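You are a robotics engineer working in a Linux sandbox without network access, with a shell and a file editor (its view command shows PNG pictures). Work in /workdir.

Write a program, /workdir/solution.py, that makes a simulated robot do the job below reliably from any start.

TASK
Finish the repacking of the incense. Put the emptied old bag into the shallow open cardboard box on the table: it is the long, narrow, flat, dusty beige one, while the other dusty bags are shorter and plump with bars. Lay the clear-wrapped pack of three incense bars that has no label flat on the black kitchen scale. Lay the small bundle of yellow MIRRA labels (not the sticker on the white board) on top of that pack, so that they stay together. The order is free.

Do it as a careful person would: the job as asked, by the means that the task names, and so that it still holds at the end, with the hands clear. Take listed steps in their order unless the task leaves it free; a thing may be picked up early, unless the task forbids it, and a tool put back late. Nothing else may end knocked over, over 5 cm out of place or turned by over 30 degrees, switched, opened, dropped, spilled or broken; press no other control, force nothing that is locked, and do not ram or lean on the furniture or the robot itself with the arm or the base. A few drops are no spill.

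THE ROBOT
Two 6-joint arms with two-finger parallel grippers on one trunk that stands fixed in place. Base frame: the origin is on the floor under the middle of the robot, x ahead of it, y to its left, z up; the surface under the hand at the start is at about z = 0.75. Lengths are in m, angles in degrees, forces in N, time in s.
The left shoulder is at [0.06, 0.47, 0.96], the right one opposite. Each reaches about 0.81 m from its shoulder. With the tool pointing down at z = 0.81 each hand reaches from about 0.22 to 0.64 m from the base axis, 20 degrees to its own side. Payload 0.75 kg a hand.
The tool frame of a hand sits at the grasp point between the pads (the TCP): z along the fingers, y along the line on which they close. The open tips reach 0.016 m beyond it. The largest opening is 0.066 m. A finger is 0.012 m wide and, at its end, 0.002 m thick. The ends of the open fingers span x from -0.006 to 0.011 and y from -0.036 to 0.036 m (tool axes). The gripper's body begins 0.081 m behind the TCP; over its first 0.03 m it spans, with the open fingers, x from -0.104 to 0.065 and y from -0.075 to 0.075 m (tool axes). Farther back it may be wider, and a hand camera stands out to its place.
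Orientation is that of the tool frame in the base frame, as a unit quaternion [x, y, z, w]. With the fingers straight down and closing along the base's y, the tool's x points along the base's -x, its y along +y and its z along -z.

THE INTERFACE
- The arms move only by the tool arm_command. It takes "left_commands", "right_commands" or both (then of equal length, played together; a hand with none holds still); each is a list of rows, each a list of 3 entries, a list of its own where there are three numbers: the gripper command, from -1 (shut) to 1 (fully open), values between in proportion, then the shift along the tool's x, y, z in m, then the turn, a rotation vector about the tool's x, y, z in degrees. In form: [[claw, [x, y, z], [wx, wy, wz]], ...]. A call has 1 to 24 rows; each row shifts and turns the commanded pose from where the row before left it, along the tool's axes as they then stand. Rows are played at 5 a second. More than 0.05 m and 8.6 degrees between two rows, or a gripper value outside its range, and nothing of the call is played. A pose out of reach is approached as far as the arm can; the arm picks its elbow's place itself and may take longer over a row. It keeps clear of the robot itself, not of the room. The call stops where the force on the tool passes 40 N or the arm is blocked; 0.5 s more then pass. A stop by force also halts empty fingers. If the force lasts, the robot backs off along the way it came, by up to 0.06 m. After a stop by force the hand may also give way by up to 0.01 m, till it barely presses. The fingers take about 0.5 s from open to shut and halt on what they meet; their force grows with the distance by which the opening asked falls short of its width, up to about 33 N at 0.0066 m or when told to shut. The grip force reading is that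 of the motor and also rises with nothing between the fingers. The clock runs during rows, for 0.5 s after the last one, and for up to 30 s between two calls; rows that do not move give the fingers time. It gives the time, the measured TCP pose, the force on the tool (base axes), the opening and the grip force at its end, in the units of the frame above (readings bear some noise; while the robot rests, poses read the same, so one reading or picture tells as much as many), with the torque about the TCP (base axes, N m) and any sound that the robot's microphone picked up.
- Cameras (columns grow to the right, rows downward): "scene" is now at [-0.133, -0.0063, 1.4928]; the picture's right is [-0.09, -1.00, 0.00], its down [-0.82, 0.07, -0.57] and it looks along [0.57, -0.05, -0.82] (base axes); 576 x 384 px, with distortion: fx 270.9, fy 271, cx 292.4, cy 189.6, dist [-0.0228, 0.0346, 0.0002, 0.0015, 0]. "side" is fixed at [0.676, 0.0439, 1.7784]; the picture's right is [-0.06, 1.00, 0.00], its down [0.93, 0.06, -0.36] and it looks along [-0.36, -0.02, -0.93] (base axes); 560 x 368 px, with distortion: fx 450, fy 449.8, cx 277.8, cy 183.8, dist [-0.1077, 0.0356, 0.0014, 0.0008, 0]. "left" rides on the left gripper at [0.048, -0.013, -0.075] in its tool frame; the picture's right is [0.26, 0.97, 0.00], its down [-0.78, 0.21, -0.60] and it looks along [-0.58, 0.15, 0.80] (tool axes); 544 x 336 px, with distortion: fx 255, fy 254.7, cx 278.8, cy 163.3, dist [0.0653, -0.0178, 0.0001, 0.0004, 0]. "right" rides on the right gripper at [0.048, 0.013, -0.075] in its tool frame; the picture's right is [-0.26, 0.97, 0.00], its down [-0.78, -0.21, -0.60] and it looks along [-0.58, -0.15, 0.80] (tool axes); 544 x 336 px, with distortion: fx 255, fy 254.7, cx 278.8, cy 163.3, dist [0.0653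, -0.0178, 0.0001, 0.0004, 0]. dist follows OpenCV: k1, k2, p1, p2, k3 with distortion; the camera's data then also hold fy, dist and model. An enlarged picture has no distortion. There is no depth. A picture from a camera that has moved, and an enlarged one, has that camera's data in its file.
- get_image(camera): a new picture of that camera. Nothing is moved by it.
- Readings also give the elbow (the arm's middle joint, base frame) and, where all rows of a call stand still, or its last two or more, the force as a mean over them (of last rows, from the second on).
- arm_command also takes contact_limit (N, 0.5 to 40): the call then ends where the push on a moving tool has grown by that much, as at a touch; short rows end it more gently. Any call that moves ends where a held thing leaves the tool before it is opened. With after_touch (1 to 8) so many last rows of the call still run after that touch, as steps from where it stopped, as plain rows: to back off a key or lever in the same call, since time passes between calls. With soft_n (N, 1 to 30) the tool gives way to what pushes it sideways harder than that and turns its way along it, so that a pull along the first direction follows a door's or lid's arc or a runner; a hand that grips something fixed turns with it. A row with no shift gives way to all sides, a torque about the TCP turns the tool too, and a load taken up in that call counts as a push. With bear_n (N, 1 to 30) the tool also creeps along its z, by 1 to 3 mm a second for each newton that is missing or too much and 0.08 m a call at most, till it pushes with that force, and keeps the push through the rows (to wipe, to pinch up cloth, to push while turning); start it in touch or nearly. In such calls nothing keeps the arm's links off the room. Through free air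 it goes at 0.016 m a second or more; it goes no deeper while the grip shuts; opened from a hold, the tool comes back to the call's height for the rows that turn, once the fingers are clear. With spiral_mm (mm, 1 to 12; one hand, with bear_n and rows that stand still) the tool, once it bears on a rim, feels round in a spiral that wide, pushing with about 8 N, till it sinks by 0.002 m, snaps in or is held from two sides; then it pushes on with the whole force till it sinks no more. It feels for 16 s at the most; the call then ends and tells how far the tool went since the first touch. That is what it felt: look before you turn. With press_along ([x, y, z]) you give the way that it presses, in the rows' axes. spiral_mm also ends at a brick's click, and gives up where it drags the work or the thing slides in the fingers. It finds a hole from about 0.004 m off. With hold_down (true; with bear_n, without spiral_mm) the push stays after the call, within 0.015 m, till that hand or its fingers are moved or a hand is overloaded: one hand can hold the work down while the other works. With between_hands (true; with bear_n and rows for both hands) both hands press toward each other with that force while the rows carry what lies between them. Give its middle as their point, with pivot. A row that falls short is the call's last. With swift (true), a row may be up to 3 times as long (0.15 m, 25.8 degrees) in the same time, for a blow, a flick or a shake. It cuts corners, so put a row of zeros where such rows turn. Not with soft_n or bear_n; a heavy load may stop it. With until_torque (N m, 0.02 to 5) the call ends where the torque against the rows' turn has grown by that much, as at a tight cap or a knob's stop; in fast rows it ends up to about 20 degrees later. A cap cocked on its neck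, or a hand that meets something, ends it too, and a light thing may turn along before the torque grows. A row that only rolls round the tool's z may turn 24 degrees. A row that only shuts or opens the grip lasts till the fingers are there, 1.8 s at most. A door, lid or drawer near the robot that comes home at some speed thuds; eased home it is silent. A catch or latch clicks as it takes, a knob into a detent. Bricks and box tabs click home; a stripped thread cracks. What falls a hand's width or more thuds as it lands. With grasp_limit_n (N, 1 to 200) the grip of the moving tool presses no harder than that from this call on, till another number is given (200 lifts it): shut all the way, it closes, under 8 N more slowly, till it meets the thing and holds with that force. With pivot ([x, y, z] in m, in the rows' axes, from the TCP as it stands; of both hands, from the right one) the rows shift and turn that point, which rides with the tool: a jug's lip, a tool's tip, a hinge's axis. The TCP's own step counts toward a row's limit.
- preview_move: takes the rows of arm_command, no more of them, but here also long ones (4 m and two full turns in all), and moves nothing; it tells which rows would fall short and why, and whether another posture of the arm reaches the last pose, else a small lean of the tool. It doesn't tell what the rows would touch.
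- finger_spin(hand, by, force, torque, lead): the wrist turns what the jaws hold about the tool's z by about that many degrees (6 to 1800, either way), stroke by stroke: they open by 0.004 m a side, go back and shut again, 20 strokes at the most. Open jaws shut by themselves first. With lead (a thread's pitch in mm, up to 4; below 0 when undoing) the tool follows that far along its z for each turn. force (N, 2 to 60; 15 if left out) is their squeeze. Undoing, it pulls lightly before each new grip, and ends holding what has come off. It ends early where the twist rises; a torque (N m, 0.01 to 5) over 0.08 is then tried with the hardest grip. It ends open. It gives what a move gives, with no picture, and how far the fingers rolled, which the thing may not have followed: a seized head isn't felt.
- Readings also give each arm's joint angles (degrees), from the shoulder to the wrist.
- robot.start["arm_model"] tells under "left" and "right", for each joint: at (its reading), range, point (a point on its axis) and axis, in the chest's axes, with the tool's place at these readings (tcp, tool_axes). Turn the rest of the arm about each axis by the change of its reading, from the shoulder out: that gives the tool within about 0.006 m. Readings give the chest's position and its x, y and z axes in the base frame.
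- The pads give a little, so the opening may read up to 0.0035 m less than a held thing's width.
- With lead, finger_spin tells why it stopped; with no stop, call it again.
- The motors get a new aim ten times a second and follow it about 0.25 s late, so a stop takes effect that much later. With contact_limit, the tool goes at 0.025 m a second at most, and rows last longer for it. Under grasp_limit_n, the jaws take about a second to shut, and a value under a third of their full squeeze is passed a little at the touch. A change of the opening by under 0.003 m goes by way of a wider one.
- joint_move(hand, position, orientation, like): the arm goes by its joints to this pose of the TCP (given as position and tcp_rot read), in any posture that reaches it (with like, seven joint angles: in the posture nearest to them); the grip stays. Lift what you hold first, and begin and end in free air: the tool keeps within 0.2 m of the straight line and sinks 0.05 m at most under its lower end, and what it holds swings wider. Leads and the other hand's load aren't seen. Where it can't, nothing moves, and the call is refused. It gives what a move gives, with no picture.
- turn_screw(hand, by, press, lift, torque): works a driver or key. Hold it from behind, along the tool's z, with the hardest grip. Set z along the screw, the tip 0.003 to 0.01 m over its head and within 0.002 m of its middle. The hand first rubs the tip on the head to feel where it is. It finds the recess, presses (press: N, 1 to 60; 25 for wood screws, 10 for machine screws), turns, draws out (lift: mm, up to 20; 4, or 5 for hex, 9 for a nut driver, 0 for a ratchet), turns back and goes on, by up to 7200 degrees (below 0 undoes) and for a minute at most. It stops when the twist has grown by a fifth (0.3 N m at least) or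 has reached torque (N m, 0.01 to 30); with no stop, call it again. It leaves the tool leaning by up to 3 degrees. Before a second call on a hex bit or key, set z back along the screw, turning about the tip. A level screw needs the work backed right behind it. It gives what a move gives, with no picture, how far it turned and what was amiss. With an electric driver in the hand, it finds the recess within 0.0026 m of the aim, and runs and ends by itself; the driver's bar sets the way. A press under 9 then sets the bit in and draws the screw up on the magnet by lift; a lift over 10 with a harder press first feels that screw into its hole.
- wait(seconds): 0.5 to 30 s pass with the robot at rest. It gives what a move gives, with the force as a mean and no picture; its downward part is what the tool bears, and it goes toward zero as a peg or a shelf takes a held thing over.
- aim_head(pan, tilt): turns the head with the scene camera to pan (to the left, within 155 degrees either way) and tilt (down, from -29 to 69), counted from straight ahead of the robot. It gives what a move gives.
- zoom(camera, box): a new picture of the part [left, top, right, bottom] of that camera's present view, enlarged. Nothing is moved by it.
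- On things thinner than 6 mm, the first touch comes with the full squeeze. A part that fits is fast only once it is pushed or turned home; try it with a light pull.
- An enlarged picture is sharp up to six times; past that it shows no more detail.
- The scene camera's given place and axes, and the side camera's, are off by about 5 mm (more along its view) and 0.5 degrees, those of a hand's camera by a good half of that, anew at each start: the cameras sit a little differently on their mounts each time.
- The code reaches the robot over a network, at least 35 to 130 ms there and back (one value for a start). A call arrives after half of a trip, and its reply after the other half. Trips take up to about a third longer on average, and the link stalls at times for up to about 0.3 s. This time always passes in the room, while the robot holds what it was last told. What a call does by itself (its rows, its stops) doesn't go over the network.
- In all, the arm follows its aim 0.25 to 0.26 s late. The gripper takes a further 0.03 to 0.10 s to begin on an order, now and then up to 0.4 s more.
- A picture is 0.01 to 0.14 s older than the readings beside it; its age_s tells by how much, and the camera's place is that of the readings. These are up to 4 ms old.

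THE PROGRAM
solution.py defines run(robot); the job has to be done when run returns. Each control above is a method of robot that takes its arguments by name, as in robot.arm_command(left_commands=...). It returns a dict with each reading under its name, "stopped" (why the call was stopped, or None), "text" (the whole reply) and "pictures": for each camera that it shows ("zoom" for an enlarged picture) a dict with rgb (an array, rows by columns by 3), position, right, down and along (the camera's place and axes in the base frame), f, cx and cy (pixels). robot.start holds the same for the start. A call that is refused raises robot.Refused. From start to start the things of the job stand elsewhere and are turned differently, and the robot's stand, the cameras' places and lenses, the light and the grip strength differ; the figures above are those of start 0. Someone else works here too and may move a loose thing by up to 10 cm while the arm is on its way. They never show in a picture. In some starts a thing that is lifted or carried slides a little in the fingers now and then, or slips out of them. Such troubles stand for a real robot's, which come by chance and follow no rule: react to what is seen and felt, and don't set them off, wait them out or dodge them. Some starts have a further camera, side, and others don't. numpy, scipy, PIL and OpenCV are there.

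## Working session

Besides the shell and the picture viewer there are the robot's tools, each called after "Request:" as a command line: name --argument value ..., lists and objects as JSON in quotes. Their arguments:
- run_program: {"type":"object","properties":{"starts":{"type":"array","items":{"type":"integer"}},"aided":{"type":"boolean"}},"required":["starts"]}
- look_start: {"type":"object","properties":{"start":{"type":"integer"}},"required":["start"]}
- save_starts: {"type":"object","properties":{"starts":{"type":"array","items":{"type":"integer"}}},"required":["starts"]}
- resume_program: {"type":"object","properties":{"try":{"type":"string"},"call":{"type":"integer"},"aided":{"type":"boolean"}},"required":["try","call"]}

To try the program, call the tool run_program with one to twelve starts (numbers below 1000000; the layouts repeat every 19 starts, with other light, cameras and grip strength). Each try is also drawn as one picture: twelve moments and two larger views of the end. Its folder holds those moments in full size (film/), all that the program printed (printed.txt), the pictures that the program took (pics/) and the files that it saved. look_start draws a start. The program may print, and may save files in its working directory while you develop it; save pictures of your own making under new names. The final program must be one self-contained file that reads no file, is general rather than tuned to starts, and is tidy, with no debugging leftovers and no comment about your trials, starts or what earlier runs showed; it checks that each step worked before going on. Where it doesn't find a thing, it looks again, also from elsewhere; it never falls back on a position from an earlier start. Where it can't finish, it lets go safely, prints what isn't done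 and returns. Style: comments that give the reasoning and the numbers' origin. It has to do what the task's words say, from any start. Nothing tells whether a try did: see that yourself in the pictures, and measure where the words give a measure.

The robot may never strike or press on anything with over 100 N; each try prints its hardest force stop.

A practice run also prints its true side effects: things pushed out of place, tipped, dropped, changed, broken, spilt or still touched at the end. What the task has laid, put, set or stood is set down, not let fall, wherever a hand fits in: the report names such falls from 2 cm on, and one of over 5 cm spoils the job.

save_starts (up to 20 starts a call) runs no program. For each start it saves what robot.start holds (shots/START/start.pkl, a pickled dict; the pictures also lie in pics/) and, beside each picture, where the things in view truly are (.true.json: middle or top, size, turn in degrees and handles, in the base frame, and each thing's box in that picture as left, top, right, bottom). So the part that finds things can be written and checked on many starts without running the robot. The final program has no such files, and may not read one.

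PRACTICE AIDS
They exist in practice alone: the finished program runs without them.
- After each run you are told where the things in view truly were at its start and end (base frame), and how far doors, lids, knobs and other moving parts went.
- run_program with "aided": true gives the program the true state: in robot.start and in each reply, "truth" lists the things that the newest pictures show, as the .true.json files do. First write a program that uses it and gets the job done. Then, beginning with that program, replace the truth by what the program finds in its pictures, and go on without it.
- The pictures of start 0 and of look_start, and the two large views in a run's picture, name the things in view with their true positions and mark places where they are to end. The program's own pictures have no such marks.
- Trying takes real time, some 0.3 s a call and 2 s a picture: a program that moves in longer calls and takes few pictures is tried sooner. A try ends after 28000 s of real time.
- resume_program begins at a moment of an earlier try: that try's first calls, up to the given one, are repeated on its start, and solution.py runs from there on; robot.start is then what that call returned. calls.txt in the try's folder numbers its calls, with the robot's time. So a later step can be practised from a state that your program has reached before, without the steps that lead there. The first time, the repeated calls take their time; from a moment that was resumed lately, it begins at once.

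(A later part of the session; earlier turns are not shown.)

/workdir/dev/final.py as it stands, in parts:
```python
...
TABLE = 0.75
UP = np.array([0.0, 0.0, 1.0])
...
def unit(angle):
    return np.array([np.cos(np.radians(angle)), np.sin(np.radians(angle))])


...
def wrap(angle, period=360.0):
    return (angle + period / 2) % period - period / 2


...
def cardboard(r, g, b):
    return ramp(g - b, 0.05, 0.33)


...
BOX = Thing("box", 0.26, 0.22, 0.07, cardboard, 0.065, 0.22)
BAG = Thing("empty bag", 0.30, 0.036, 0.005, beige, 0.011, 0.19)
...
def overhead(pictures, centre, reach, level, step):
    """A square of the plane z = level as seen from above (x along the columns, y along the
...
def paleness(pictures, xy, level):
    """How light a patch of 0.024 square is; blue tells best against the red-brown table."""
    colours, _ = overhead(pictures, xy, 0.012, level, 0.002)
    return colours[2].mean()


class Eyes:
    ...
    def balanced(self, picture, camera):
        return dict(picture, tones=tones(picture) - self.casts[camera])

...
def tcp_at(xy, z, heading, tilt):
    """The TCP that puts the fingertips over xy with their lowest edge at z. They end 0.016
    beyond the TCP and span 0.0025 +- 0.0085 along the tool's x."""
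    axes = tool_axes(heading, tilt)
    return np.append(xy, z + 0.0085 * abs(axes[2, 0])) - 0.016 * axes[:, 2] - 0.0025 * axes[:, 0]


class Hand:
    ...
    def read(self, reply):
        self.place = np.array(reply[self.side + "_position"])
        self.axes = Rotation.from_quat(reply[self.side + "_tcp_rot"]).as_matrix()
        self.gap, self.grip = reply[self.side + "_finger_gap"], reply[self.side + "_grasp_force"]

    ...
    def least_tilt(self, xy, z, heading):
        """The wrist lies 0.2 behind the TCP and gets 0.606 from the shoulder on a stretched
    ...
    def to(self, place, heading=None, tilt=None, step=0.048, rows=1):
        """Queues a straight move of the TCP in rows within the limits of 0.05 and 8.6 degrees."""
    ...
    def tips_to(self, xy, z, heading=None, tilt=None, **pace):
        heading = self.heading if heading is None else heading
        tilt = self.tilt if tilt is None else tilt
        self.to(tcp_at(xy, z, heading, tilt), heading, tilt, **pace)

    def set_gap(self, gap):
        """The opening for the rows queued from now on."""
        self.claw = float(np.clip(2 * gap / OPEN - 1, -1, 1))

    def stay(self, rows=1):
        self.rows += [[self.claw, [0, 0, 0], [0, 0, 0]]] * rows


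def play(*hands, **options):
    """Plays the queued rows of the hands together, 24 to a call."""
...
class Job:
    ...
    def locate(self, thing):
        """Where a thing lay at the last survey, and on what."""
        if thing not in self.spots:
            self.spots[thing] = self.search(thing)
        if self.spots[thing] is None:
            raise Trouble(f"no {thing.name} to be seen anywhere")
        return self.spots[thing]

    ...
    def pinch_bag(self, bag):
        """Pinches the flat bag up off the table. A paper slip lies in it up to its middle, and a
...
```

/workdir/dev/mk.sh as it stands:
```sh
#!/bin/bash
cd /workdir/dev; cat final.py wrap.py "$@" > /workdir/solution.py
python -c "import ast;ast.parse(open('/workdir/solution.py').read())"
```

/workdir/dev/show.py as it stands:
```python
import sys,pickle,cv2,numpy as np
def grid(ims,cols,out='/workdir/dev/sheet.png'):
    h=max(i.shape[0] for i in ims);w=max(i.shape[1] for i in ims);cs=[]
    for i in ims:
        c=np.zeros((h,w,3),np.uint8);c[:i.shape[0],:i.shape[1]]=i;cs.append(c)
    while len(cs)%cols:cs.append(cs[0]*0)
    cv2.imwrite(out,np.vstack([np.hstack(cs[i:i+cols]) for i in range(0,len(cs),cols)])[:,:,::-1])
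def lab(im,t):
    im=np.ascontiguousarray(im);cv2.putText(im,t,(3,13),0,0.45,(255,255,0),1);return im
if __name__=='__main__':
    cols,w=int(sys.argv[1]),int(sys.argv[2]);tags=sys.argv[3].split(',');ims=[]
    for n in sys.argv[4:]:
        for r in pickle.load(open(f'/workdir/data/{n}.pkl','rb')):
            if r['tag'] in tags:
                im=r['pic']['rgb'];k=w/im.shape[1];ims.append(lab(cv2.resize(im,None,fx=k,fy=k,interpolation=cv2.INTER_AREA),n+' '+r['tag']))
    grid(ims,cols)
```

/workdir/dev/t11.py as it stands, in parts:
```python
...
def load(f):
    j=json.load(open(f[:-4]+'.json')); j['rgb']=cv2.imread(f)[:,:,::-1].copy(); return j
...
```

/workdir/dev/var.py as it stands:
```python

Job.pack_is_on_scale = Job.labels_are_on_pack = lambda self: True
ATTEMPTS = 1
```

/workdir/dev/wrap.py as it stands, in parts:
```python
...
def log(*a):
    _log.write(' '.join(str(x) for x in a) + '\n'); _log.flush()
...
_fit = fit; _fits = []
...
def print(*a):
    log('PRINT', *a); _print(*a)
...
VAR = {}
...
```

View /workdir/dev/sheet.png

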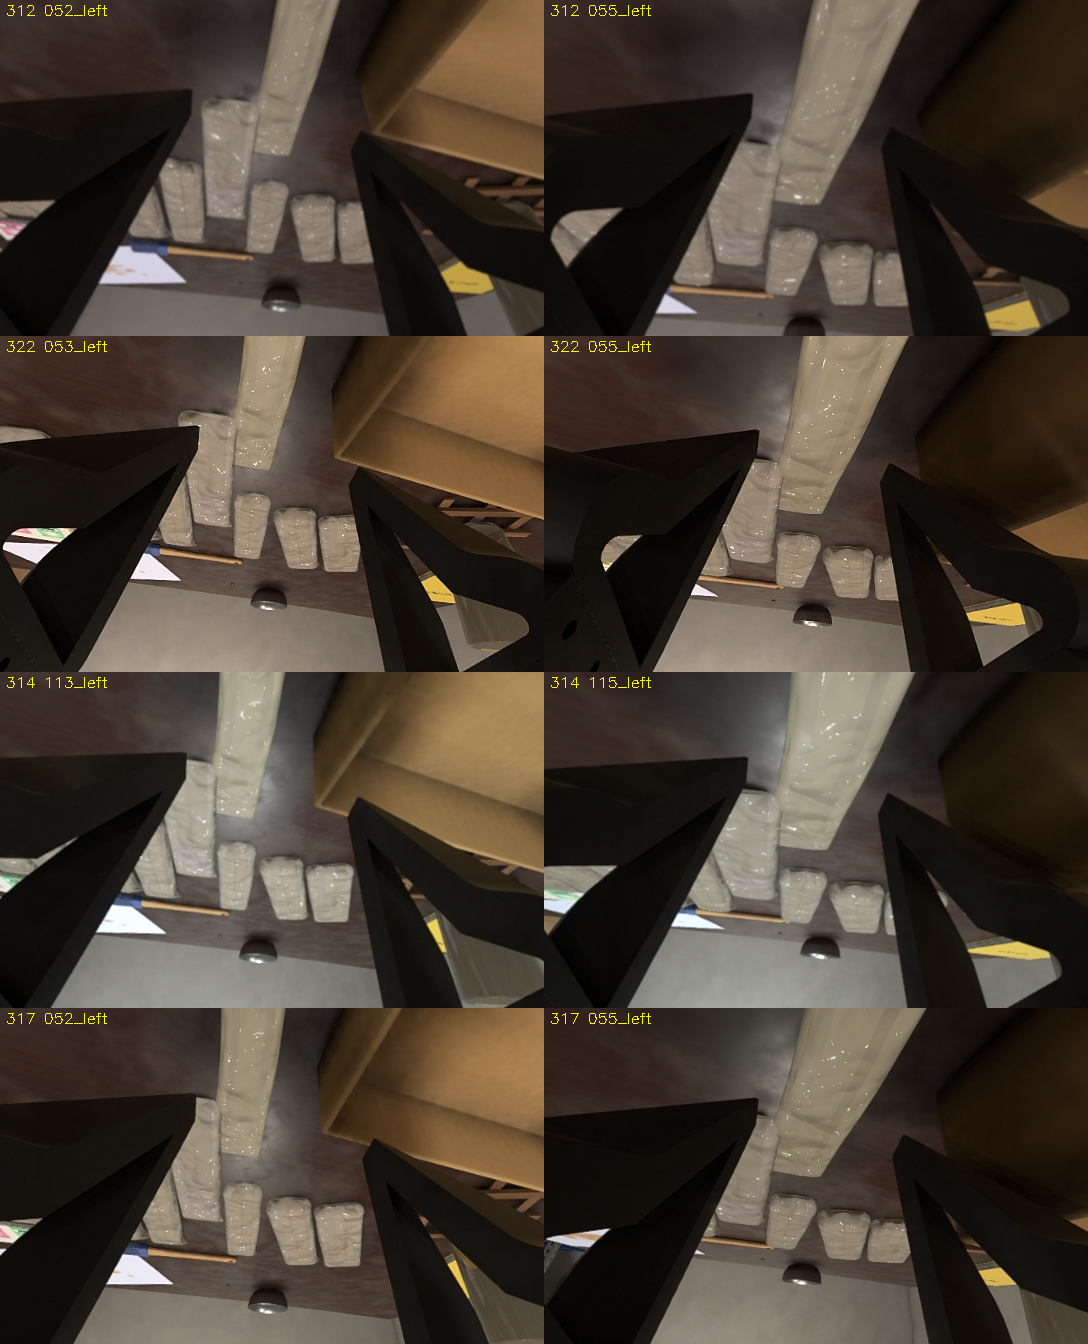

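```bash
cd /workdir/dev; cat ends.py | head -40; for r in 041 044 046 047 049 052 059; do echo -n "$r: "; d=$(ls -d ../runs/${r}_* | head -1); grep -A7 "^BAG_WAY" $d/solution.py | tr -d ' \n' | cut -c1-230; echo; done; cat var3.py; python - <<'E'
import glob,pickle,cv2,numpy as np,sys
sys.path.insert(0,'.')
from show import grid,lab
ims=[]
for r in ('044','046','047','049','052','059'):
    for d in sorted(glob.glob(f'../runs/{r}_*/end.pkl')):
        e=pickle.load(open(d,'rb')); im=cv2.resize(e['rgb'],(230,152))
        ims.append(lab(im,d.split('/')[-2].replace('start','')+' '+str(e['V'] or '')))
grid(ims,7)
E
```

```text
"""ends.py RUN [cols width]: true end states of an aided run"""
import sys,glob,pickle,cv2,numpy as np,re
sys.path.insert(0,'/workdir/dev')
from show import grid,lab
ims=[]
u=lambda a:np.array([np.cos(np.radians(a)),np.sin(np.radians(a))])
for d in sorted(glob.glob(f'/workdir/runs/{sys.argv[1]}_start*')):
    n=d.split('start')[-1]
    L=open(d+'/log.txt').read()
    try:E=pickle.load(open(d+'/end.pkl','rb'))
    except Exception: print(n,'no end');continue
    T=E['T'];b=np.array(T['open order box']['centre'][:2]);a=T['open order box']['yaw']+90
    def f(p):
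        q=np.array(p[:2])-b;return '(%d,%d,%d)'%(123-1000*q@u(a),103+1000*q@u(a+90),1000*p[2]-750)
    e=T['empty dusty bag'];p=T.get('dusty pino bag');k=T['unlabelled incense pack'];l=T['bundle of mirra labels'];pan=T['kitchen scale pan']
    dk=1000*(np.array(k['centre'])-pan['top']);dl=1000*(np.array(l['centre'])-k['centre'])
    cs=sorted(e['corners'],key=lambda c:-c[0])
    b0=[t for t in E.get('T0',[]) if t['name']=='open order box']
    bars={f(t['centre']) for t in E.get('A',[]) if 'pino incense bar' in t['name'] and np.linalg.norm(np.array(t['centre'][:2])-b)<0.27}
    pn={f(t['centre']) for t in E.get('A',[]) if 'dusty pino' in t['name'] and np.linalg.norm(np.array(t['centre'][:2])-b)<0.27}
    print(n,E['V'],'box',b0 and int(1000*np.linalg.norm(b-b0[0]['centre'][:2])),'| mid',f(e['centre']),'top',int(1000*e['top_z']-750),' '.join(map(f,cs)),'pino',*pn,'bars',*bars,'str',re.findall(r'stretch ([\d.]+)',L)[-1])
    if 0:print(n,E['V'],'t',re.findall(r't=([\d.]+)',L)[-1],'pack %d,%d,%d'%tuple(dk),'lab %d,%d,%d'%(dl[:2]@u(k['yaw']+90),dl[:2]@u(k['yaw']),dl[2]),'| mid',f(e['centre']),'top',int(1000*e['top_z']-750),' '.join(map(f,cs)),'pino',p and f(p['centre']),'str',re.findall(r'stretch ([\d.]+)',L)[-1])
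    im=E['rgb'];w=int(sys.argv[3]) if len(sys.argv)>3 else 400
    ims.append(lab(cv2.resize(im,None,fx=w/im.shape[1],fy=w/im.shape[1],interpolation=cv2.INTER_AREA),f"{n} {E['V']}"))
grid(ims,int(sys.argv[2]) if len(sys.argv)>2 else 4)
041: BAG_WAY=[(-0.02,-0.05,0.09,0,0),(-0.038,-0.03,0.155,15,0),(-0.032,0.04,0.155,35,0),(0.055,0.065,0.155,40,18),(0.10,0.095,0.13,30,18),(0.15,0.125,0.09,10,12),(0.19,0.155,0.03,-20,None)]

044: BAG_WAY=[(-0.02,-0.05,0.09,0,0),(-0.038,-0.03,0.16,15,0),(-0.032,0.04,0.16,38,0),(0.055,0.075,0.16,46,18),(0.105,0.10,0.14,36,18),(0.155,0.13,0.09,14,12),(0.20,0.16,0.03,-20,None)]

046: BAG_WAY=[(-0.02,-0.05,0.09,0,0),(-0.038,-0.03,0.16,15,0),(-0.032,0.04,0.16,38,0),(0.055,0.075,0.16,46,18),(0.105,0.10,0.14,36,18),(0.155,0.13,0.09,14,12),(0.20,0.16,0.03,-20,None)]

047: BAG_WAY=[(-0.02,-0.05,0.09,0,0),(-0.038,-0.03,0.16,15,0),(-0.032,0.04,0.16,38,0),(0.055,0.075,0.16,46,18),(0.105,0.10,0.14,36,18),(0.155,0.13,0.09,14,12),(0.215,0.175,0.04,-20,None)]

049: BAG_WAY=[(-0.02,-0.05,0.09,0,0),(-0.038,-0.03,0.16,15,0),(-0.032,0.04,0.16,38,0),(0.055,0.075,0.16,46,18),(0.105,0.10,0.14,36,18),(0.155,0.13,0.09,14,12),(0.21,0.17,0.05,-20,None)]

052: BAG_WAY=[(-0.02,-0.05,0.09,0,0),(-0.038,-0.03,0.16,15,0),(-0.032,0.04,0.16,38,0),(0.055,0.075,0.16,46,18),(0.105,0.10,0.14,36,18),(0.155,0.13,0.09,14,12),(0.21,0.17,0.05,-20,None)]

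059: BAG_WAY=[(-0.02,-0.05,0.09,0,0),(-0.038,-0.03,0.16,15,0),(-0.032,0.04,0.16,38,0),(0.055,0.075,0.16,46,18),(0.105,0.10,0.14,36,18),(0.155,0.13,0.09,14,12),(0.21,0.17,0.05,-20,None)]


_W = list(BAG_WAY)
def setup(robot):
    VAR['name'] = 'v3'
    BAG_WAY[:] = [(*w[:2], h, *w[3:]) for w, h in zip(_W, (0.09, 0.155, 0.16, 0.15, 0.12, 0.085, 0.05))]
```

View /workdir/dev/sheet.png

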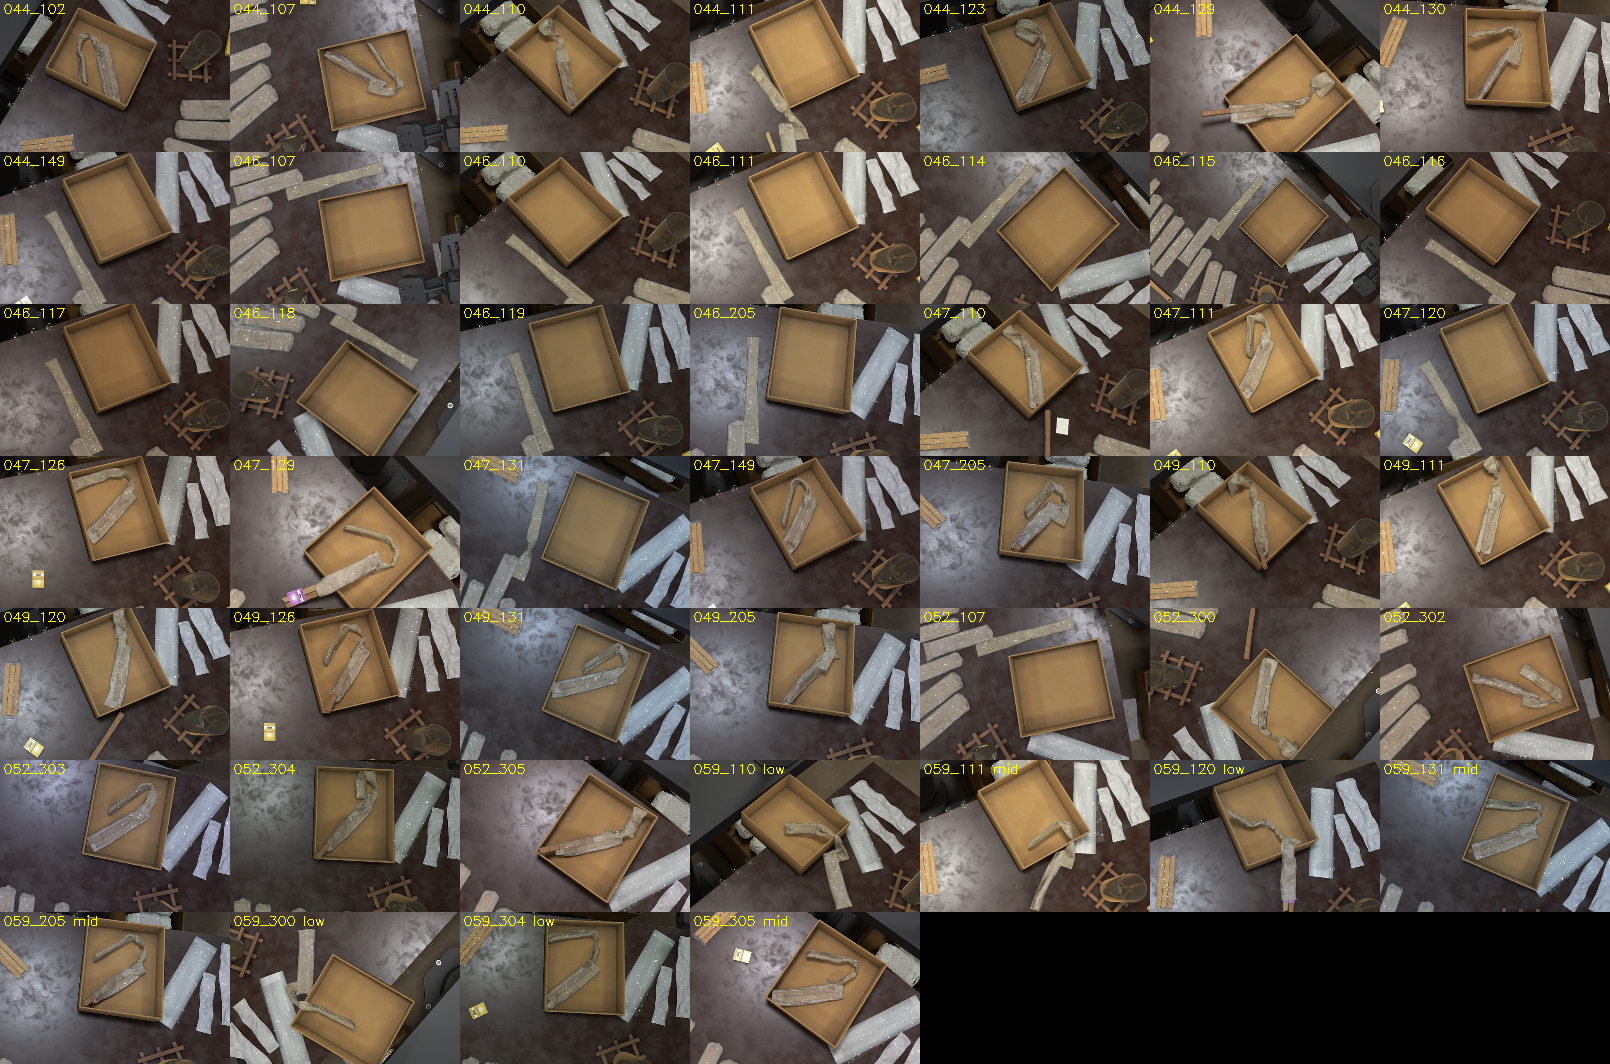

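```bash
cd /workdir/dev; python - <<'E'
import glob,re,numpy as np,pickle,sys
import final as F
for r in ('044','047','049','052','059','060'):
  for d in sorted(glob.glob(f'../runs/{r}_*')):
    L=open(d+'/log.txt').read().split('see empty bag')
    if len(L)<2: continue
    seg=L[-1] if 'borne' in L[-1] else L[1]
    b=re.findall(r'borne at (\S+)',seg)
    if not b: continue
    tail=seg.split('borne at')[1]
    rows=re.findall(r'l t=\S+ p=\[([^\]]+)\] err=\[([^\]]+)\] h=(\S+) a=(\S+)',tail)
    if len(rows)<11: continue
    out=[]
    for p,e,h,a in rows[4:11]:
        p=np.array(p.split(),float);e=np.array(e.split(),float)
        z=p[2]-F.tcp_at((0,0),0.75,float(h),float(a))[2]
        out.append('%d'%(1000*z-float(b[0])))
    E=pickle.load(open(d+'/end.pkl','rb'))
    t0=[t for t in E.get('T0',[]) if t['name']=='empty dusty bag']
    head=re.match(r' n=3 \[([^\]]+)\]',seg); sg=re.findall(r'sight empty bag \[([^\]]+)\]',seg)
    dx=''
    if t0 and head and sg:
        hx=float(head.group(1).split()[0]); sx=float(sg[1].split()[0]); tx=t0[0]['centre'][0]
        px=np.array(rows[2][0].split(),float)[0]-F.tcp_at((0,0),0.75,float(rows[2][2]),float(rows[2][3]))[0]
        dx='head %d sight %d tipsread %d'%(1000*(hx-tx),1000*(sx-tx),1000*(px-tx))
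    print(d.split('/')[-1].replace('start',''),E['V'],'borne',b[0],'h',' '.join(out),'a',rows[2][3],dx)
E
```

```text
044_102 None borne 1.0 h 131 140 148 131 93 32 129 a 26 
044_107 None borne 0.3 h 133 138 147 131 84 35 130 a 12 
044_110 None borne -2.1 h 136 140 151 134 94 36 133 a 19 
044_111 None borne 8.4 h 119 122 106 106 106 99 124 a 41 
044_123 None borne 0.6 h 65 133 139 147 131 92 36 a 16 
044_129 None borne -2.4 h 136 141 150 134 93 36 133 a 21 
044_130 None borne 10.8 h 57 127 136 141 124 82 26 a 43 
047_110 None borne -2.2 h 137 141 150 134 93 47 111 a 20 
047_111 None borne 1.8 h 126 134 143 127 84 88 48 a 30 
047_126 None borne 0.4 h 129 136 147 131 84 45 110 a 12 
047_129 None borne -2.5 h 65 135 142 150 134 93 48 a 24 
047_149 None borne 2.4 h 128 135 144 128 80 42 108 a 33 
047_205 None borne -3.4 h 135 142 150 134 95 47 114 a 27 
049_110 None borne -2.2 h 68 134 141 150 135 95 58 a 19 
049_111 None borne 1.9 h 130 135 143 129 82 51 129 a 29 
049_120 None borne 0.2 h 134 141 150 132 96 55 132 a 21 
049_126 None borne 0.4 h 130 137 146 130 84 54 129 a 12 
049_131 None borne -0.3 h 135 144 152 133 95 54 133 a 22 
049_205 None borne -3.2 h 134 143 150 135 95 57 134 a 25 
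052_300 None borne -2.3 h 70 136 143 151 132 94 56 a 20 
052_302 None borne -0.1 h 65 136 144 151 134 96 52 a 26 
052_303 None borne -1.4 h 67 134 142 150 135 98 57 a 20 
052_304 None borne -1.3 h 37 75 140 147 156 138 96 a 11 
052_305 None borne -2.0 h 32 71 139 147 155 139 102 a 16 
059_110 low borne -1.8 h 63 103 105 109 93 71 56 a 18 head 3 sight -10 tipsread 36
059_111 mid borne 1.8 h 57 113 121 114 93 72 75 a 29 head -13 sight 8 tipsread 40
059_120 low borne 0.3 h 62 101 106 110 93 72 53 a 21 head -9 sight -6 tipsread 35
059_131 mid borne -0.4 h 64 118 128 120 98 71 54 a 22 head 0 sight 15 tipsread 53
059_205 mid borne -2.8 h 64 122 128 122 101 72 56 a 23 head 17 sight 0 tipsread 50
059_300 low borne -2.3 h 64 101 105 112 97 72 56 a 20 head 3 sight -14 tipsread 34
059_304 low borne -1.5 h 88 105 113 115 97 76 54 a 12 head -13 sight -6 tipsread 31
059_305 mid borne -2.4 h 63 120 128 122 101 76 56 a 17 head -10 sight -7 tipsread 33
060_110 v3 borne -2.1 h 69 129 141 140 114 84 57 a 19 head 3 sight -12 tipsread 35
060_111 v3 borne 2.3 h 60 122 135 133 107 74 44 a 29 head -13 sight 8 tipsread 38
060_120 v3 borne 0.2 h 67 129 141 140 114 84 54 a 21 head -9 sight -6 tipsread 36
060_126 v3 borne 0.4 h 77 129 135 136 111 78 51 a 12 head 6 sight 6 tipsread 51
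060_300 v3 borne -2.0 h 68 130 142 142 116 83 57 a 19 head 3 sight -14 tipsread 35
060_304 v3 borne -1.4 h 38 92 134 148 146 119 87 a 12 head -15 sight -6 tipsread 29
```

```bash
cd /workdir/dev; cat > q1.py <<'E'

def near_wall(picture, box, back):
    colours, _ = overhead([picture], box.xy + BOX.length / 2 * back, 0.05, box.base, 0.002)
    return 0.1 * np.mean(cardboard(*colours) > 0.5)

WAYS = {'low': (0.09, 0.125, 0.125, 0.122, 0.12, 0.11, 0.10, 0.075, 0.05),
        'mid': (0.09, 0.14, 0.145, 0.135, 0.13, 0.118, 0.105, 0.075, 0.05),
        'v3': (0.09, 0.155, 0.16, 0.153, 0.15, 0.135, 0.12, 0.085, 0.05)}
PLAN = [(-0.02, -0.05, 0, 0, 37), (-0.038, -0.03, 15, 0, 37), (-0.032, 0.04, 38, 0, 37),
        (0.03, 0.065, 44, 13, 37), (0.055, 0.075, 46, 18, 37), (0.08, 0.088, 41, 18, 34), (0.105, 0.10, 36, 18, 31),
        (0.155, 0.13, 14, 12, 21), (0.21, 0.17, -20, 0, 12)]

def stow_bag(self):
    hand, box = self.left, self.locate(BOX)
    bag = self.locate(BAG)
    axis = bag.angle + wrap(box.angle - bag.angle, 180)
    side = np.sign((box.xy - bag.xy) @ unit(axis + 90))
    back, inward = -unit(axis), side * unit(axis + 90)
    xy = bag.xy + 0.22 * unit(bag.angle) - 0.03 * inward
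    self.full_bag = xy, paleness(self.pictures, xy, TABLE + 0.01)
    rb = self.eyes.robot
    def look():
        r = rb.get_image(camera='scene'); p = self.eyes.balanced(r['pictures']['scene'], 'scene')
        T = {t['name']: t for t in r['truth']}
        s, sp = _fit([p], BOX, box, 0.06, 12)
        b = T.get('open order box', {}).get('centre', [0, 0])
        pn = T.get('dusty pino bag')
        return near_wall(p, box, back), sp.xy, s, np.array(b[:2]), pn and sorted(pn['corners'])[:2]
    w0, f0, _, b0, _ = look()
    self.pinch_bag(bag)
    heading, tilt = hand.heading, hand.tilt
    corner = box.xy + self.left_error - 0.123 * back - 0.103 * inward
    extra, last = 0.0, w0
    for k, ((along, across, turn, dip, most), height) in enumerate(zip(PLAN, WAYS[VAR['name']])):
        xy, aim = corner + along * back + across * inward, heading - side * turn
        height += extra * (1 if k < 7 else 0.5 if k == 7 else 0)
        lean = max(min(tilt + dip, most), hand.least_tilt(xy, TABLE + height, aim))
        hand.tips_to(xy, TABLE + height, aim, lean, step=0.02)
        play(hand)
        if k >= 2:
            w, f, s, b, pn = look()
            log(f'LOOK {k} h={height:.3f} wall {1000*(w-w0):.0f} fit {(1000*(f-f0)).round()} {s:.2f} true {(1000*(b-b0)).round()} pino {pn}')
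            if 3 <= k <= 6 and w - last > 0.006:
                extra += 0.02
                hand.tips_to(xy - 0.02 * back, TABLE + height + 0.035, step=0.02)
                play(hand)
                log('LOOK raised')
            last = w
    hand.to(hand.aim - 0.02 * UP, step=0.01)
    hand.stay()
    hand.set_gap(0.03)
    hand.stay(3)
    hand.to(hand.aim + 0.11 * UP, rows=3)
    play(hand)
Job.stow_bag = stow_bag
def setup(robot):
    k = int(os.getcwd().split('start')[-1])
    VAR['name'] = {110: 'low', 120: 'mid', 300: 'mid', 111: 'mid', 314: 'mid', 322: 'mid', 312: 'v3'}.get(k, 'mid')
E
./mk.sh var.py q1.py
```

```text
(no output)
```

Request:
run_program --starts '[110,111,120,300,314,322]' --aided true

```text
start 110: the program ran to its end; ended at 64 s after 50 calls; force stops 1, the hardest at 40 N; side effects: order box was pushed out of place; picture: runs/065_start110/film.png
truly, at the start (base frame, m): empty dusty bag middle [0.554, 0.117, 0.756]; order box top [0.456, 0.272, 0.756], turned -92.0 degrees; unlabelled incense pack middle [0.454, -0.057, 0.756], turned -38.0 degrees; kitchen scale pan top [0.518, -0.25, 0.768], turned -90.0 degrees; bundle of mirra labels middle [0.638, -0.105, 0.755], turned -2.0 degrees; open order box middle [0.456, 0.272, 0.787], turned -92.0 degrees; kitchen scale tare button middle [0.414, -0.305, 0.769], slid to -0.0 (shut 0.0, open 0.002); label slip middle [0.529, 0.115, 0.751], its own corners [[0.505, 0.124, 0.751], [0.506, 0.103, 0.751], [0.554, 0.107, 0.751], [0.552, 0.128, 0.751]], 100% lying open; kitchen scale middle [0.5, -0.25, 0.759], turned -90.0 degrees; packing tape roll middle [0.437, -0.421, 0.774], turned -90.0 degrees; sealed bundle of cellophane bags middle [0.454, 0.471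, 0.752], its own corners [[0.344, 0.568, 0.753], [0.311, 0.506, 0.753], [0.564, 0.375, 0.752], [0.597, 0.437, 0.753]], 100% lying open; new cellophane bag middle [0.449, 0.477, 0.755]; crumpled empty bag middle [0.509, 0.532, 0.757]; pino incense bar middle [0.74, 0.105, 0.756], turned -82.0 degrees
truly, at the end (base frame, m): empty dusty bag middle [0.419, 0.403, 0.803]; order box top [0.355, 0.314, 0.756], turned -74.0 degrees; unlabelled incense pack middle [0.454, -0.057, 0.756], turned -38.0 degrees; kitchen scale pan top [0.518, -0.25, 0.768], turned -90.0 degrees; bundle of mirra labels middle [0.638, -0.105, 0.755], turned -2.0 degrees; label slip middle [0.337, 0.392, 0.778], its own corners [[0.317, 0.393, 0.761], [0.316, 0.377, 0.774], [0.357, 0.391, 0.795], [0.358, 0.407, 0.783]], 81% lying open; packing tape roll middle [0.437, -0.421, 0.774], turned -90.0 degrees; open order box middle [0.354, 0.314, 0.787], turned -74.0 degrees; new cellophane bag middle [0.45, 0.49, 0.755]; kitchen scale tare button middle [0.414, -0.305, 0.769], slid to -0.0 (shut 0.0, open 0.002); sealed bundle of cellophane bags middle [0.454, 0.471, 0.752], its own corners [[0.344, 0.568, 0.753], [0.311, 0.506, 0.753], [0.564, 0.375, 0.753], [0.597, 0.437, 0.753]], 100% lying open; crumpled empty bag middle [0.448, 0.603, 0.762]; crumpled empty bag middle [0.509, 0.535, 0.756]; dusty pino bag middle [0.532, 0.341, 0.759]; new cellophane bag middle [0.488, -0.625, 0.75]; pino incense bar middle [0.545, 0.336, 0.757], turned 39.0 degrees
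truly, parts that move: kitchen scale tare button slides from 0 (shut) to 2 (open) mm: -0 at the start, -0 to -0 on the way, -0 at the end
Not done: putting the empty bag into the box.
Out of place: the full bag that clung to the empty one has been dragged along.

start 111: the program ran to its end; ended at 47 s after 44 calls; force stops 0; side effects: none; picture: runs/065_start111/film.png
truly, at the start (base frame, m): empty dusty bag middle [0.554, 0.067, 0.756]; order box top [0.468, 0.226, 0.756], turned -89.0 degrees; unlabelled incense pack middle [0.438, -0.093, 0.756], turned -106.0 degrees; kitchen scale pan top [0.518, -0.3, 0.768], turned -90.0 degrees; bundle of mirra labels middle [0.63, -0.118, 0.755], turned -166.0 degrees; open order box middle [0.468, 0.226, 0.787], turned -89.0 degrees; label slip middle [0.529, 0.065, 0.751], its own corners [[0.505, 0.074, 0.751], [0.506, 0.053, 0.751], [0.554, 0.057, 0.751], [0.552, 0.078, 0.751]], 100% lying open; kitchen scale tare button middle [0.414, -0.355, 0.769], slid to -0.0 (shut 0.0, open 0.002); kitchen scale middle [0.5, -0.3, 0.759], turned -90.0 degrees; sealed bundle of cellophane bags middle [0.454, 0.421, 0.752], its own corners [[0.344, 0.518, 0.753], [0.311, 0.456, 0.753], [0.564, 0.325, 0.752], [0.597, 0.387, 0.753]], 100% lying open; new cellophane bag middle [0.449, 0.427, 0.755]
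truly, at the end (base frame, m): empty dusty bag middle [0.414, 0.262, 0.772]; order box top [0.451, 0.238, 0.757], turned -88.0 degrees; unlabelled incense pack middle [0.438, -0.093, 0.756], turned -106.0 degrees; kitchen scale pan top [0.518, -0.3, 0.768], turned -90.0 degrees; bundle of mirra labels middle [0.63, -0.118, 0.755], turned -166.0 degrees; packing tape roll middle [0.437, -0.471, 0.774], turned -90.0 degrees; kitchen scale tare button middle [0.414, -0.355, 0.769], slid to -0.0 (shut 0.0, open 0.002); new cellophane bag middle [0.448, 0.431, 0.755]; sealed bundle of cellophane bags middle [0.454, 0.422, 0.752], its own corners [[0.344, 0.518, 0.753], [0.311, 0.456, 0.753], [0.564, 0.325, 0.752], [0.597, 0.387, 0.753]], 100% lying open; crumpled empty bag middle [0.448, 0.553, 0.762]; crumpled empty bag middle [0.508, 0.482, 0.756]; open order box middle [0.451, 0.237, 0.787], turned -88.0 degrees; kitchen scale middle [0.5, -0.3, 0.759], turned -90.0 degrees; label slip middle [0.466, 0.232, 0.758], its own corners [[0.492, 0.231, 0.757], [0.482, 0.212, 0.758], [0.44, 0.234, 0.759], [0.449, 0.253, 0.758]], 100% lying open; new cellophane bag middle [0.488, -0.675, 0.75]; dusty pino bag middle [0.503, 0.217, 0.765]
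truly, parts that move: kitchen scale tare button slides from 0 (shut) to 2 (open) mm: -0 at the start, -0 to -0 on the way, -0 at the end
All three steps are done.
Out of place: the full bag that clung to the empty one has been dragged along.

start 120: the program ran to its end; ended at 46 s after 44 calls; force stops 0; side effects: none; picture: runs/065_start120/film.png
truly, at the start (base frame, m): empty dusty bag middle [0.504, 0.066, 0.756]; order box top [0.418, 0.226, 0.756], turned -89.0 degrees; unlabelled incense pack middle [0.384, -0.078, 0.756], turned 66.0 degrees; kitchen scale pan top [0.468, -0.3, 0.768], turned -90.0 degrees; bundle of mirra labels middle [0.561, -0.073, 0.755], turned -55.0 degrees; open order box middle [0.418, 0.226, 0.787], turned -89.0 degrees; label slip middle [0.479, 0.065, 0.751], its own corners [[0.455, 0.074, 0.751], [0.456, 0.053, 0.751], [0.504, 0.057, 0.751], [0.502, 0.077, 0.751]], 100% lying open; kitchen scale tare button middle [0.364, -0.355, 0.769], slid to -0.0 (shut 0.0, open 0.002); kitchen scale middle [0.45, -0.3, 0.759], turned -90.0 degrees; sealed bundle of cellophane bags middle [0.404, 0.421, 0.752], its own corners [[0.294, 0.518, 0.753], [0.262, 0.456, 0.753], [0.514, 0.324, 0.752], [0.547, 0.387, 0.753]], 100% lying open; new cellophane bag middle [0.399, 0.427, 0.755]; packing tape roll middle [0.387, -0.471, 0.774], turned -90.0 degrees; pino incense bar middle [0.69, 0.055, 0.756], turned -82.0 degrees; pino incense bar middle [0.695, 0.039, 0.756], turned -82.0 degrees; dusty pino bag middle [0.705, 0.049, 0.757]
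truly, at the end (base frame, m): empty dusty bag middle [0.333, 0.231, 0.779]; order box top [0.404, 0.231, 0.756], turned -88.0 degrees; unlabelled incense pack middle [0.384, -0.078, 0.756], turned 66.0 degrees; kitchen scale pan top [0.468, -0.3, 0.768], turned -90.0 degrees; bundle of mirra labels middle [0.561, -0.073, 0.755], turned -55.0 degrees; packing tape roll middle [0.387, -0.471, 0.774], turned -90.0 degrees; kitchen scale tare button middle [0.364, -0.355, 0.769], slid to -0.0 (shut 0.0, open 0.002); new cellophane bag middle [0.399, 0.428, 0.755]; sealed bundle of cellophane bags middle [0.404, 0.421, 0.752], its own corners [[0.294, 0.518, 0.753], [0.262, 0.456, 0.753], [0.514, 0.324, 0.752], [0.547, 0.386, 0.753]], 100% lying open; crumpled empty bag middle [0.398, 0.552, 0.762]; crumpled empty bag middle [0.459, 0.482, 0.757]; kitchen scale middle [0.45, -0.3, 0.759], turned -90.0 degrees; open order box middle [0.404, 0.23, 0.787], turned -88.0 degrees; mobile phone middle [0.525, -0.565, 0.754], turned -82.0 degrees; dusty pino bag middle [0.451, 0.215, 0.764]; pino incense bar middle [0.458, 0.223, 0.763], turned 46.0 degrees
truly, parts that move: kitchen scale tare button slides from 0 (shut) to 2 (open) mm: -0 at the start, -0 to -0 on the way, -0 at the end
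All three steps are done.
Out of place: the full bag that clung to the empty one has been dragged along.

start 300: the program ran to its end; ended at 43 s after 45 calls; force stops 0; side effects: none; picture: runs/065_start300/film.png
truly, at the start (base frame, m): empty dusty bag middle [0.554, 0.116, 0.756]; order box top [0.456, 0.272, 0.756], turned -92.0 degrees; unlabelled incense pack middle [0.454, -0.057, 0.756], turned -38.0 degrees; kitchen scale pan top [0.518, -0.25, 0.768], turned -90.0 degrees; bundle of mirra labels middle [0.638, -0.105, 0.755], turned -2.0 degrees; open order box middle [0.456, 0.272, 0.787], turned -92.0 degrees; label slip middle [0.529, 0.115, 0.751], its own corners [[0.505, 0.124, 0.751], [0.506, 0.103, 0.751], [0.554, 0.107, 0.751], [0.552, 0.127, 0.751]], 100% lying open; kitchen scale tare button middle [0.414, -0.305, 0.769], slid to -0.0 (shut 0.0, open 0.002); kitchen scale middle [0.5, -0.25, 0.759], turned -90.0 degrees; packing tape roll middle [0.437, -0.421, 0.774], turned -90.0 degrees; sealed bundle of cellophane bags middle [0.454, 0.471, 0.752], its own corners [[0.344, 0.568, 0.753], [0.312, 0.506, 0.753], [0.564, 0.374, 0.752], [0.597, 0.436, 0.753]], 100% lying open; new cellophane bag middle [0.449, 0.477, 0.755]; crumpled empty bag middle [0.509, 0.532, 0.757]
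truly, at the end (base frame, m): empty dusty bag middle [0.447, 0.409, 0.809]; order box top [0.376, 0.308, 0.756], turned -78.0 degrees; unlabelled incense pack middle [0.454, -0.057, 0.756], turned -38.0 degrees; kitchen scale pan top [0.518, -0.25, 0.768], turned -90.0 degrees; bundle of mirra labels middle [0.638, -0.105, 0.755], turned -2.0 degrees; label slip middle [0.368, 0.395, 0.776], its own corners [[0.343, 0.39, 0.775], [0.354, 0.381, 0.759], [0.394, 0.4, 0.778], [0.383, 0.409, 0.793]], 73% lying open; packing tape roll middle [0.437, -0.421, 0.774], turned -90.0 degrees; open order box middle [0.375, 0.308, 0.787], turned -78.0 degrees; new cellophane bag middle [0.449, 0.488, 0.755]; sealed bundle of cellophane bags middle [0.454, 0.471, 0.752], its own corners [[0.344, 0.568, 0.753], [0.312, 0.506, 0.753], [0.564, 0.375, 0.753], [0.597, 0.437, 0.753]], 100% lying open; crumpled empty bag middle [0.448, 0.602, 0.762]; crumpled empty bag middle [0.508, 0.534, 0.756]; dusty pino bag middle [0.55, 0.346, 0.762]; new cellophane bag middle [0.488, -0.625, 0.75]; kitchen scale middle [0.5, -0.25, 0.759], turned -90.0 degrees; pino incense bar middle [0.563, 0.34, 0.759], turned 35.0 degrees
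truly, parts that move: kitchen scale tare button slides from 0 (shut) to 2 (open) mm: -0 at the start, -0 to -0 on the way, -0 at the end
Not done: putting the empty bag into the box.
Out of place: the full bag that clung to the empty one has been dragged along.

start 314: the program ran to its end; ended at 46 s after 44 calls; force stops 0; side effects: none; picture: runs/065_start314/film.png
truly, at the start (base frame, m): empty dusty bag middle [0.504, 0.067, 0.756]; order box top [0.418, 0.226, 0.756], turned -89.0 degrees; unlabelled incense pack middle [0.394, -0.082, 0.756], turned -29.0 degrees; kitchen scale pan top [0.468, -0.3, 0.768], turned -90.0 degrees; bundle of mirra labels middle [0.544, -0.059, 0.755], turned -165.0 degrees; open order box middle [0.418, 0.226, 0.787], turned -89.0 degrees; kitchen scale middle [0.45, -0.3, 0.759], turned -90.0 degrees; kitchen scale tare button middle [0.364, -0.355, 0.769], slid to -0.0 (shut 0.0, open 0.002); label slip middle [0.479, 0.065, 0.751], its own corners [[0.455, 0.074, 0.751], [0.456, 0.053, 0.751], [0.504, 0.057, 0.751], [0.502, 0.078, 0.751]], 100% lying open; packing tape roll middle [0.387, -0.471, 0.774], turned -90.0 degrees; sealed bundle of cellophane bags middle [0.404, 0.421, 0.752], its own corners [[0.294, 0.518, 0.753], [0.261, 0.456, 0.753], [0.514, 0.325, 0.752], [0.547, 0.387, 0.753]], 100% lying open; new cellophane bag middle [0.399, 0.427, 0.755]
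truly, at the end (base frame, m): empty dusty bag middle [0.346, 0.238, 0.779]; order box top [0.401, 0.232, 0.756], turned -88.0 degrees; unlabelled incense pack middle [0.394, -0.082, 0.756], turned -29.0 degrees; kitchen scale pan top [0.468, -0.3, 0.768], turned -90.0 degrees; bundle of mirra labels middle [0.544, -0.059, 0.755], turned -165.0 degrees; packing tape roll middle [0.387, -0.471, 0.774], turned -90.0 degrees; kitchen scale tare button middle [0.364, -0.355, 0.769], slid to -0.0 (shut 0.0, open 0.002); new cellophane bag middle [0.399, 0.429, 0.755]; sealed bundle of cellophane bags middle [0.404, 0.421, 0.752], its own corners [[0.294, 0.518, 0.753], [0.261, 0.456, 0.753], [0.514, 0.325, 0.752], [0.547, 0.387, 0.753]], 100% lying open; crumpled empty bag middle [0.398, 0.553, 0.762]; crumpled empty bag middle [0.459, 0.482, 0.757]; kitchen scale middle [0.45, -0.3, 0.759], turned -90.0 degrees; open order box middle [0.401, 0.232, 0.787], turned -88.0 degrees; pino incense bar middle [0.449, 0.242, 0.763], turned 46.0 degrees; dusty pino bag middle [0.448, 0.231, 0.764]; mobile phone middle [0.525, -0.565, 0.754], turned -82.0 degrees
truly, parts that move: kitchen scale tare button slides from 0 (shut) to 2 (open) mm: -0 at the start, -0 to -0 on the way, -0 at the end
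All three steps are done.
Out of place: the full bag that clung to the empty one has been dragged along.

start 322: the program ran to its end; ended at 47 s after 45 calls; force stops 0; side effects: none; picture: runs/065_start322/film.png
truly, at the start (base frame, m): empty dusty bag middle [0.504, 0.066, 0.756]; order box top [0.418, 0.226, 0.756], turned -89.0 degrees; unlabelled incense pack middle [0.35, -0.104, 0.756], turned 110.0 degrees; kitchen scale pan top [0.468, -0.3, 0.768], turned -90.0 degrees; bundle of mirra labels middle [0.619, -0.182, 0.755], turned 106.0 degrees; kitchen scale middle [0.45, -0.3, 0.759], turned -90.0 degrees; kitchen scale tare button middle [0.364, -0.355, 0.769], slid to -0.0 (shut 0.0, open 0.002); open order box middle [0.418, 0.226, 0.787], turned -89.0 degrees; packing tape roll middle [0.387, -0.471, 0.774], turned -90.0 degrees; label slip middle [0.479, 0.065, 0.751], its own corners [[0.455, 0.074, 0.751], [0.456, 0.053, 0.751], [0.504, 0.057, 0.751], [0.502, 0.077, 0.751]], 100% lying open; wide copal incense bar middle [0.743, -0.224, 0.756], turned -83.0 degrees
truly, at the end (base frame, m): empty dusty bag middle [0.326, 0.248, 0.773]; order box top [0.403, 0.232, 0.756], turned -88.0 degrees; unlabelled incense pack middle [0.35, -0.104, 0.756], turned 110.0 degrees; kitchen scale pan top [0.468, -0.3, 0.768], turned -90.0 degrees; bundle of mirra labels middle [0.619, -0.182, 0.755], turned 106.0 degrees; packing tape roll middle [0.387, -0.471, 0.774], turned -90.0 degrees; kitchen scale tare button middle [0.364, -0.355, 0.769], slid to -0.0 (shut 0.0, open 0.002); new cellophane bag middle [0.399, 0.428, 0.755]; sealed bundle of cellophane bags middle [0.404, 0.421, 0.752], its own corners [[0.294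, 0.518, 0.753], [0.262, 0.456, 0.753], [0.514, 0.324, 0.752], [0.547, 0.386, 0.753]], 100% lying open; crumpled empty bag middle [0.398, 0.552, 0.762]; crumpled empty bag middle [0.459, 0.482, 0.757]; kitchen scale middle [0.45, -0.3, 0.759], turned -90.0 degrees; open order box middle [0.403, 0.231, 0.787], turned -88.0 degrees; dusty pino bag middle [0.448, 0.241, 0.764]; mobile phone middle [0.525, -0.565, 0.754], turned -82.0 degrees; pino incense bar middle [0.462, 0.234, 0.763], turned 40.0 degrees
truly, parts that move: kitchen scale tare button slides from 0 (shut) to 2 (open) mm: -0 at the start, -0 to -0 on the way, -0 at the end
All three steps are done.
Out of place: the full bag that clung to the empty one has been dragged along.
```

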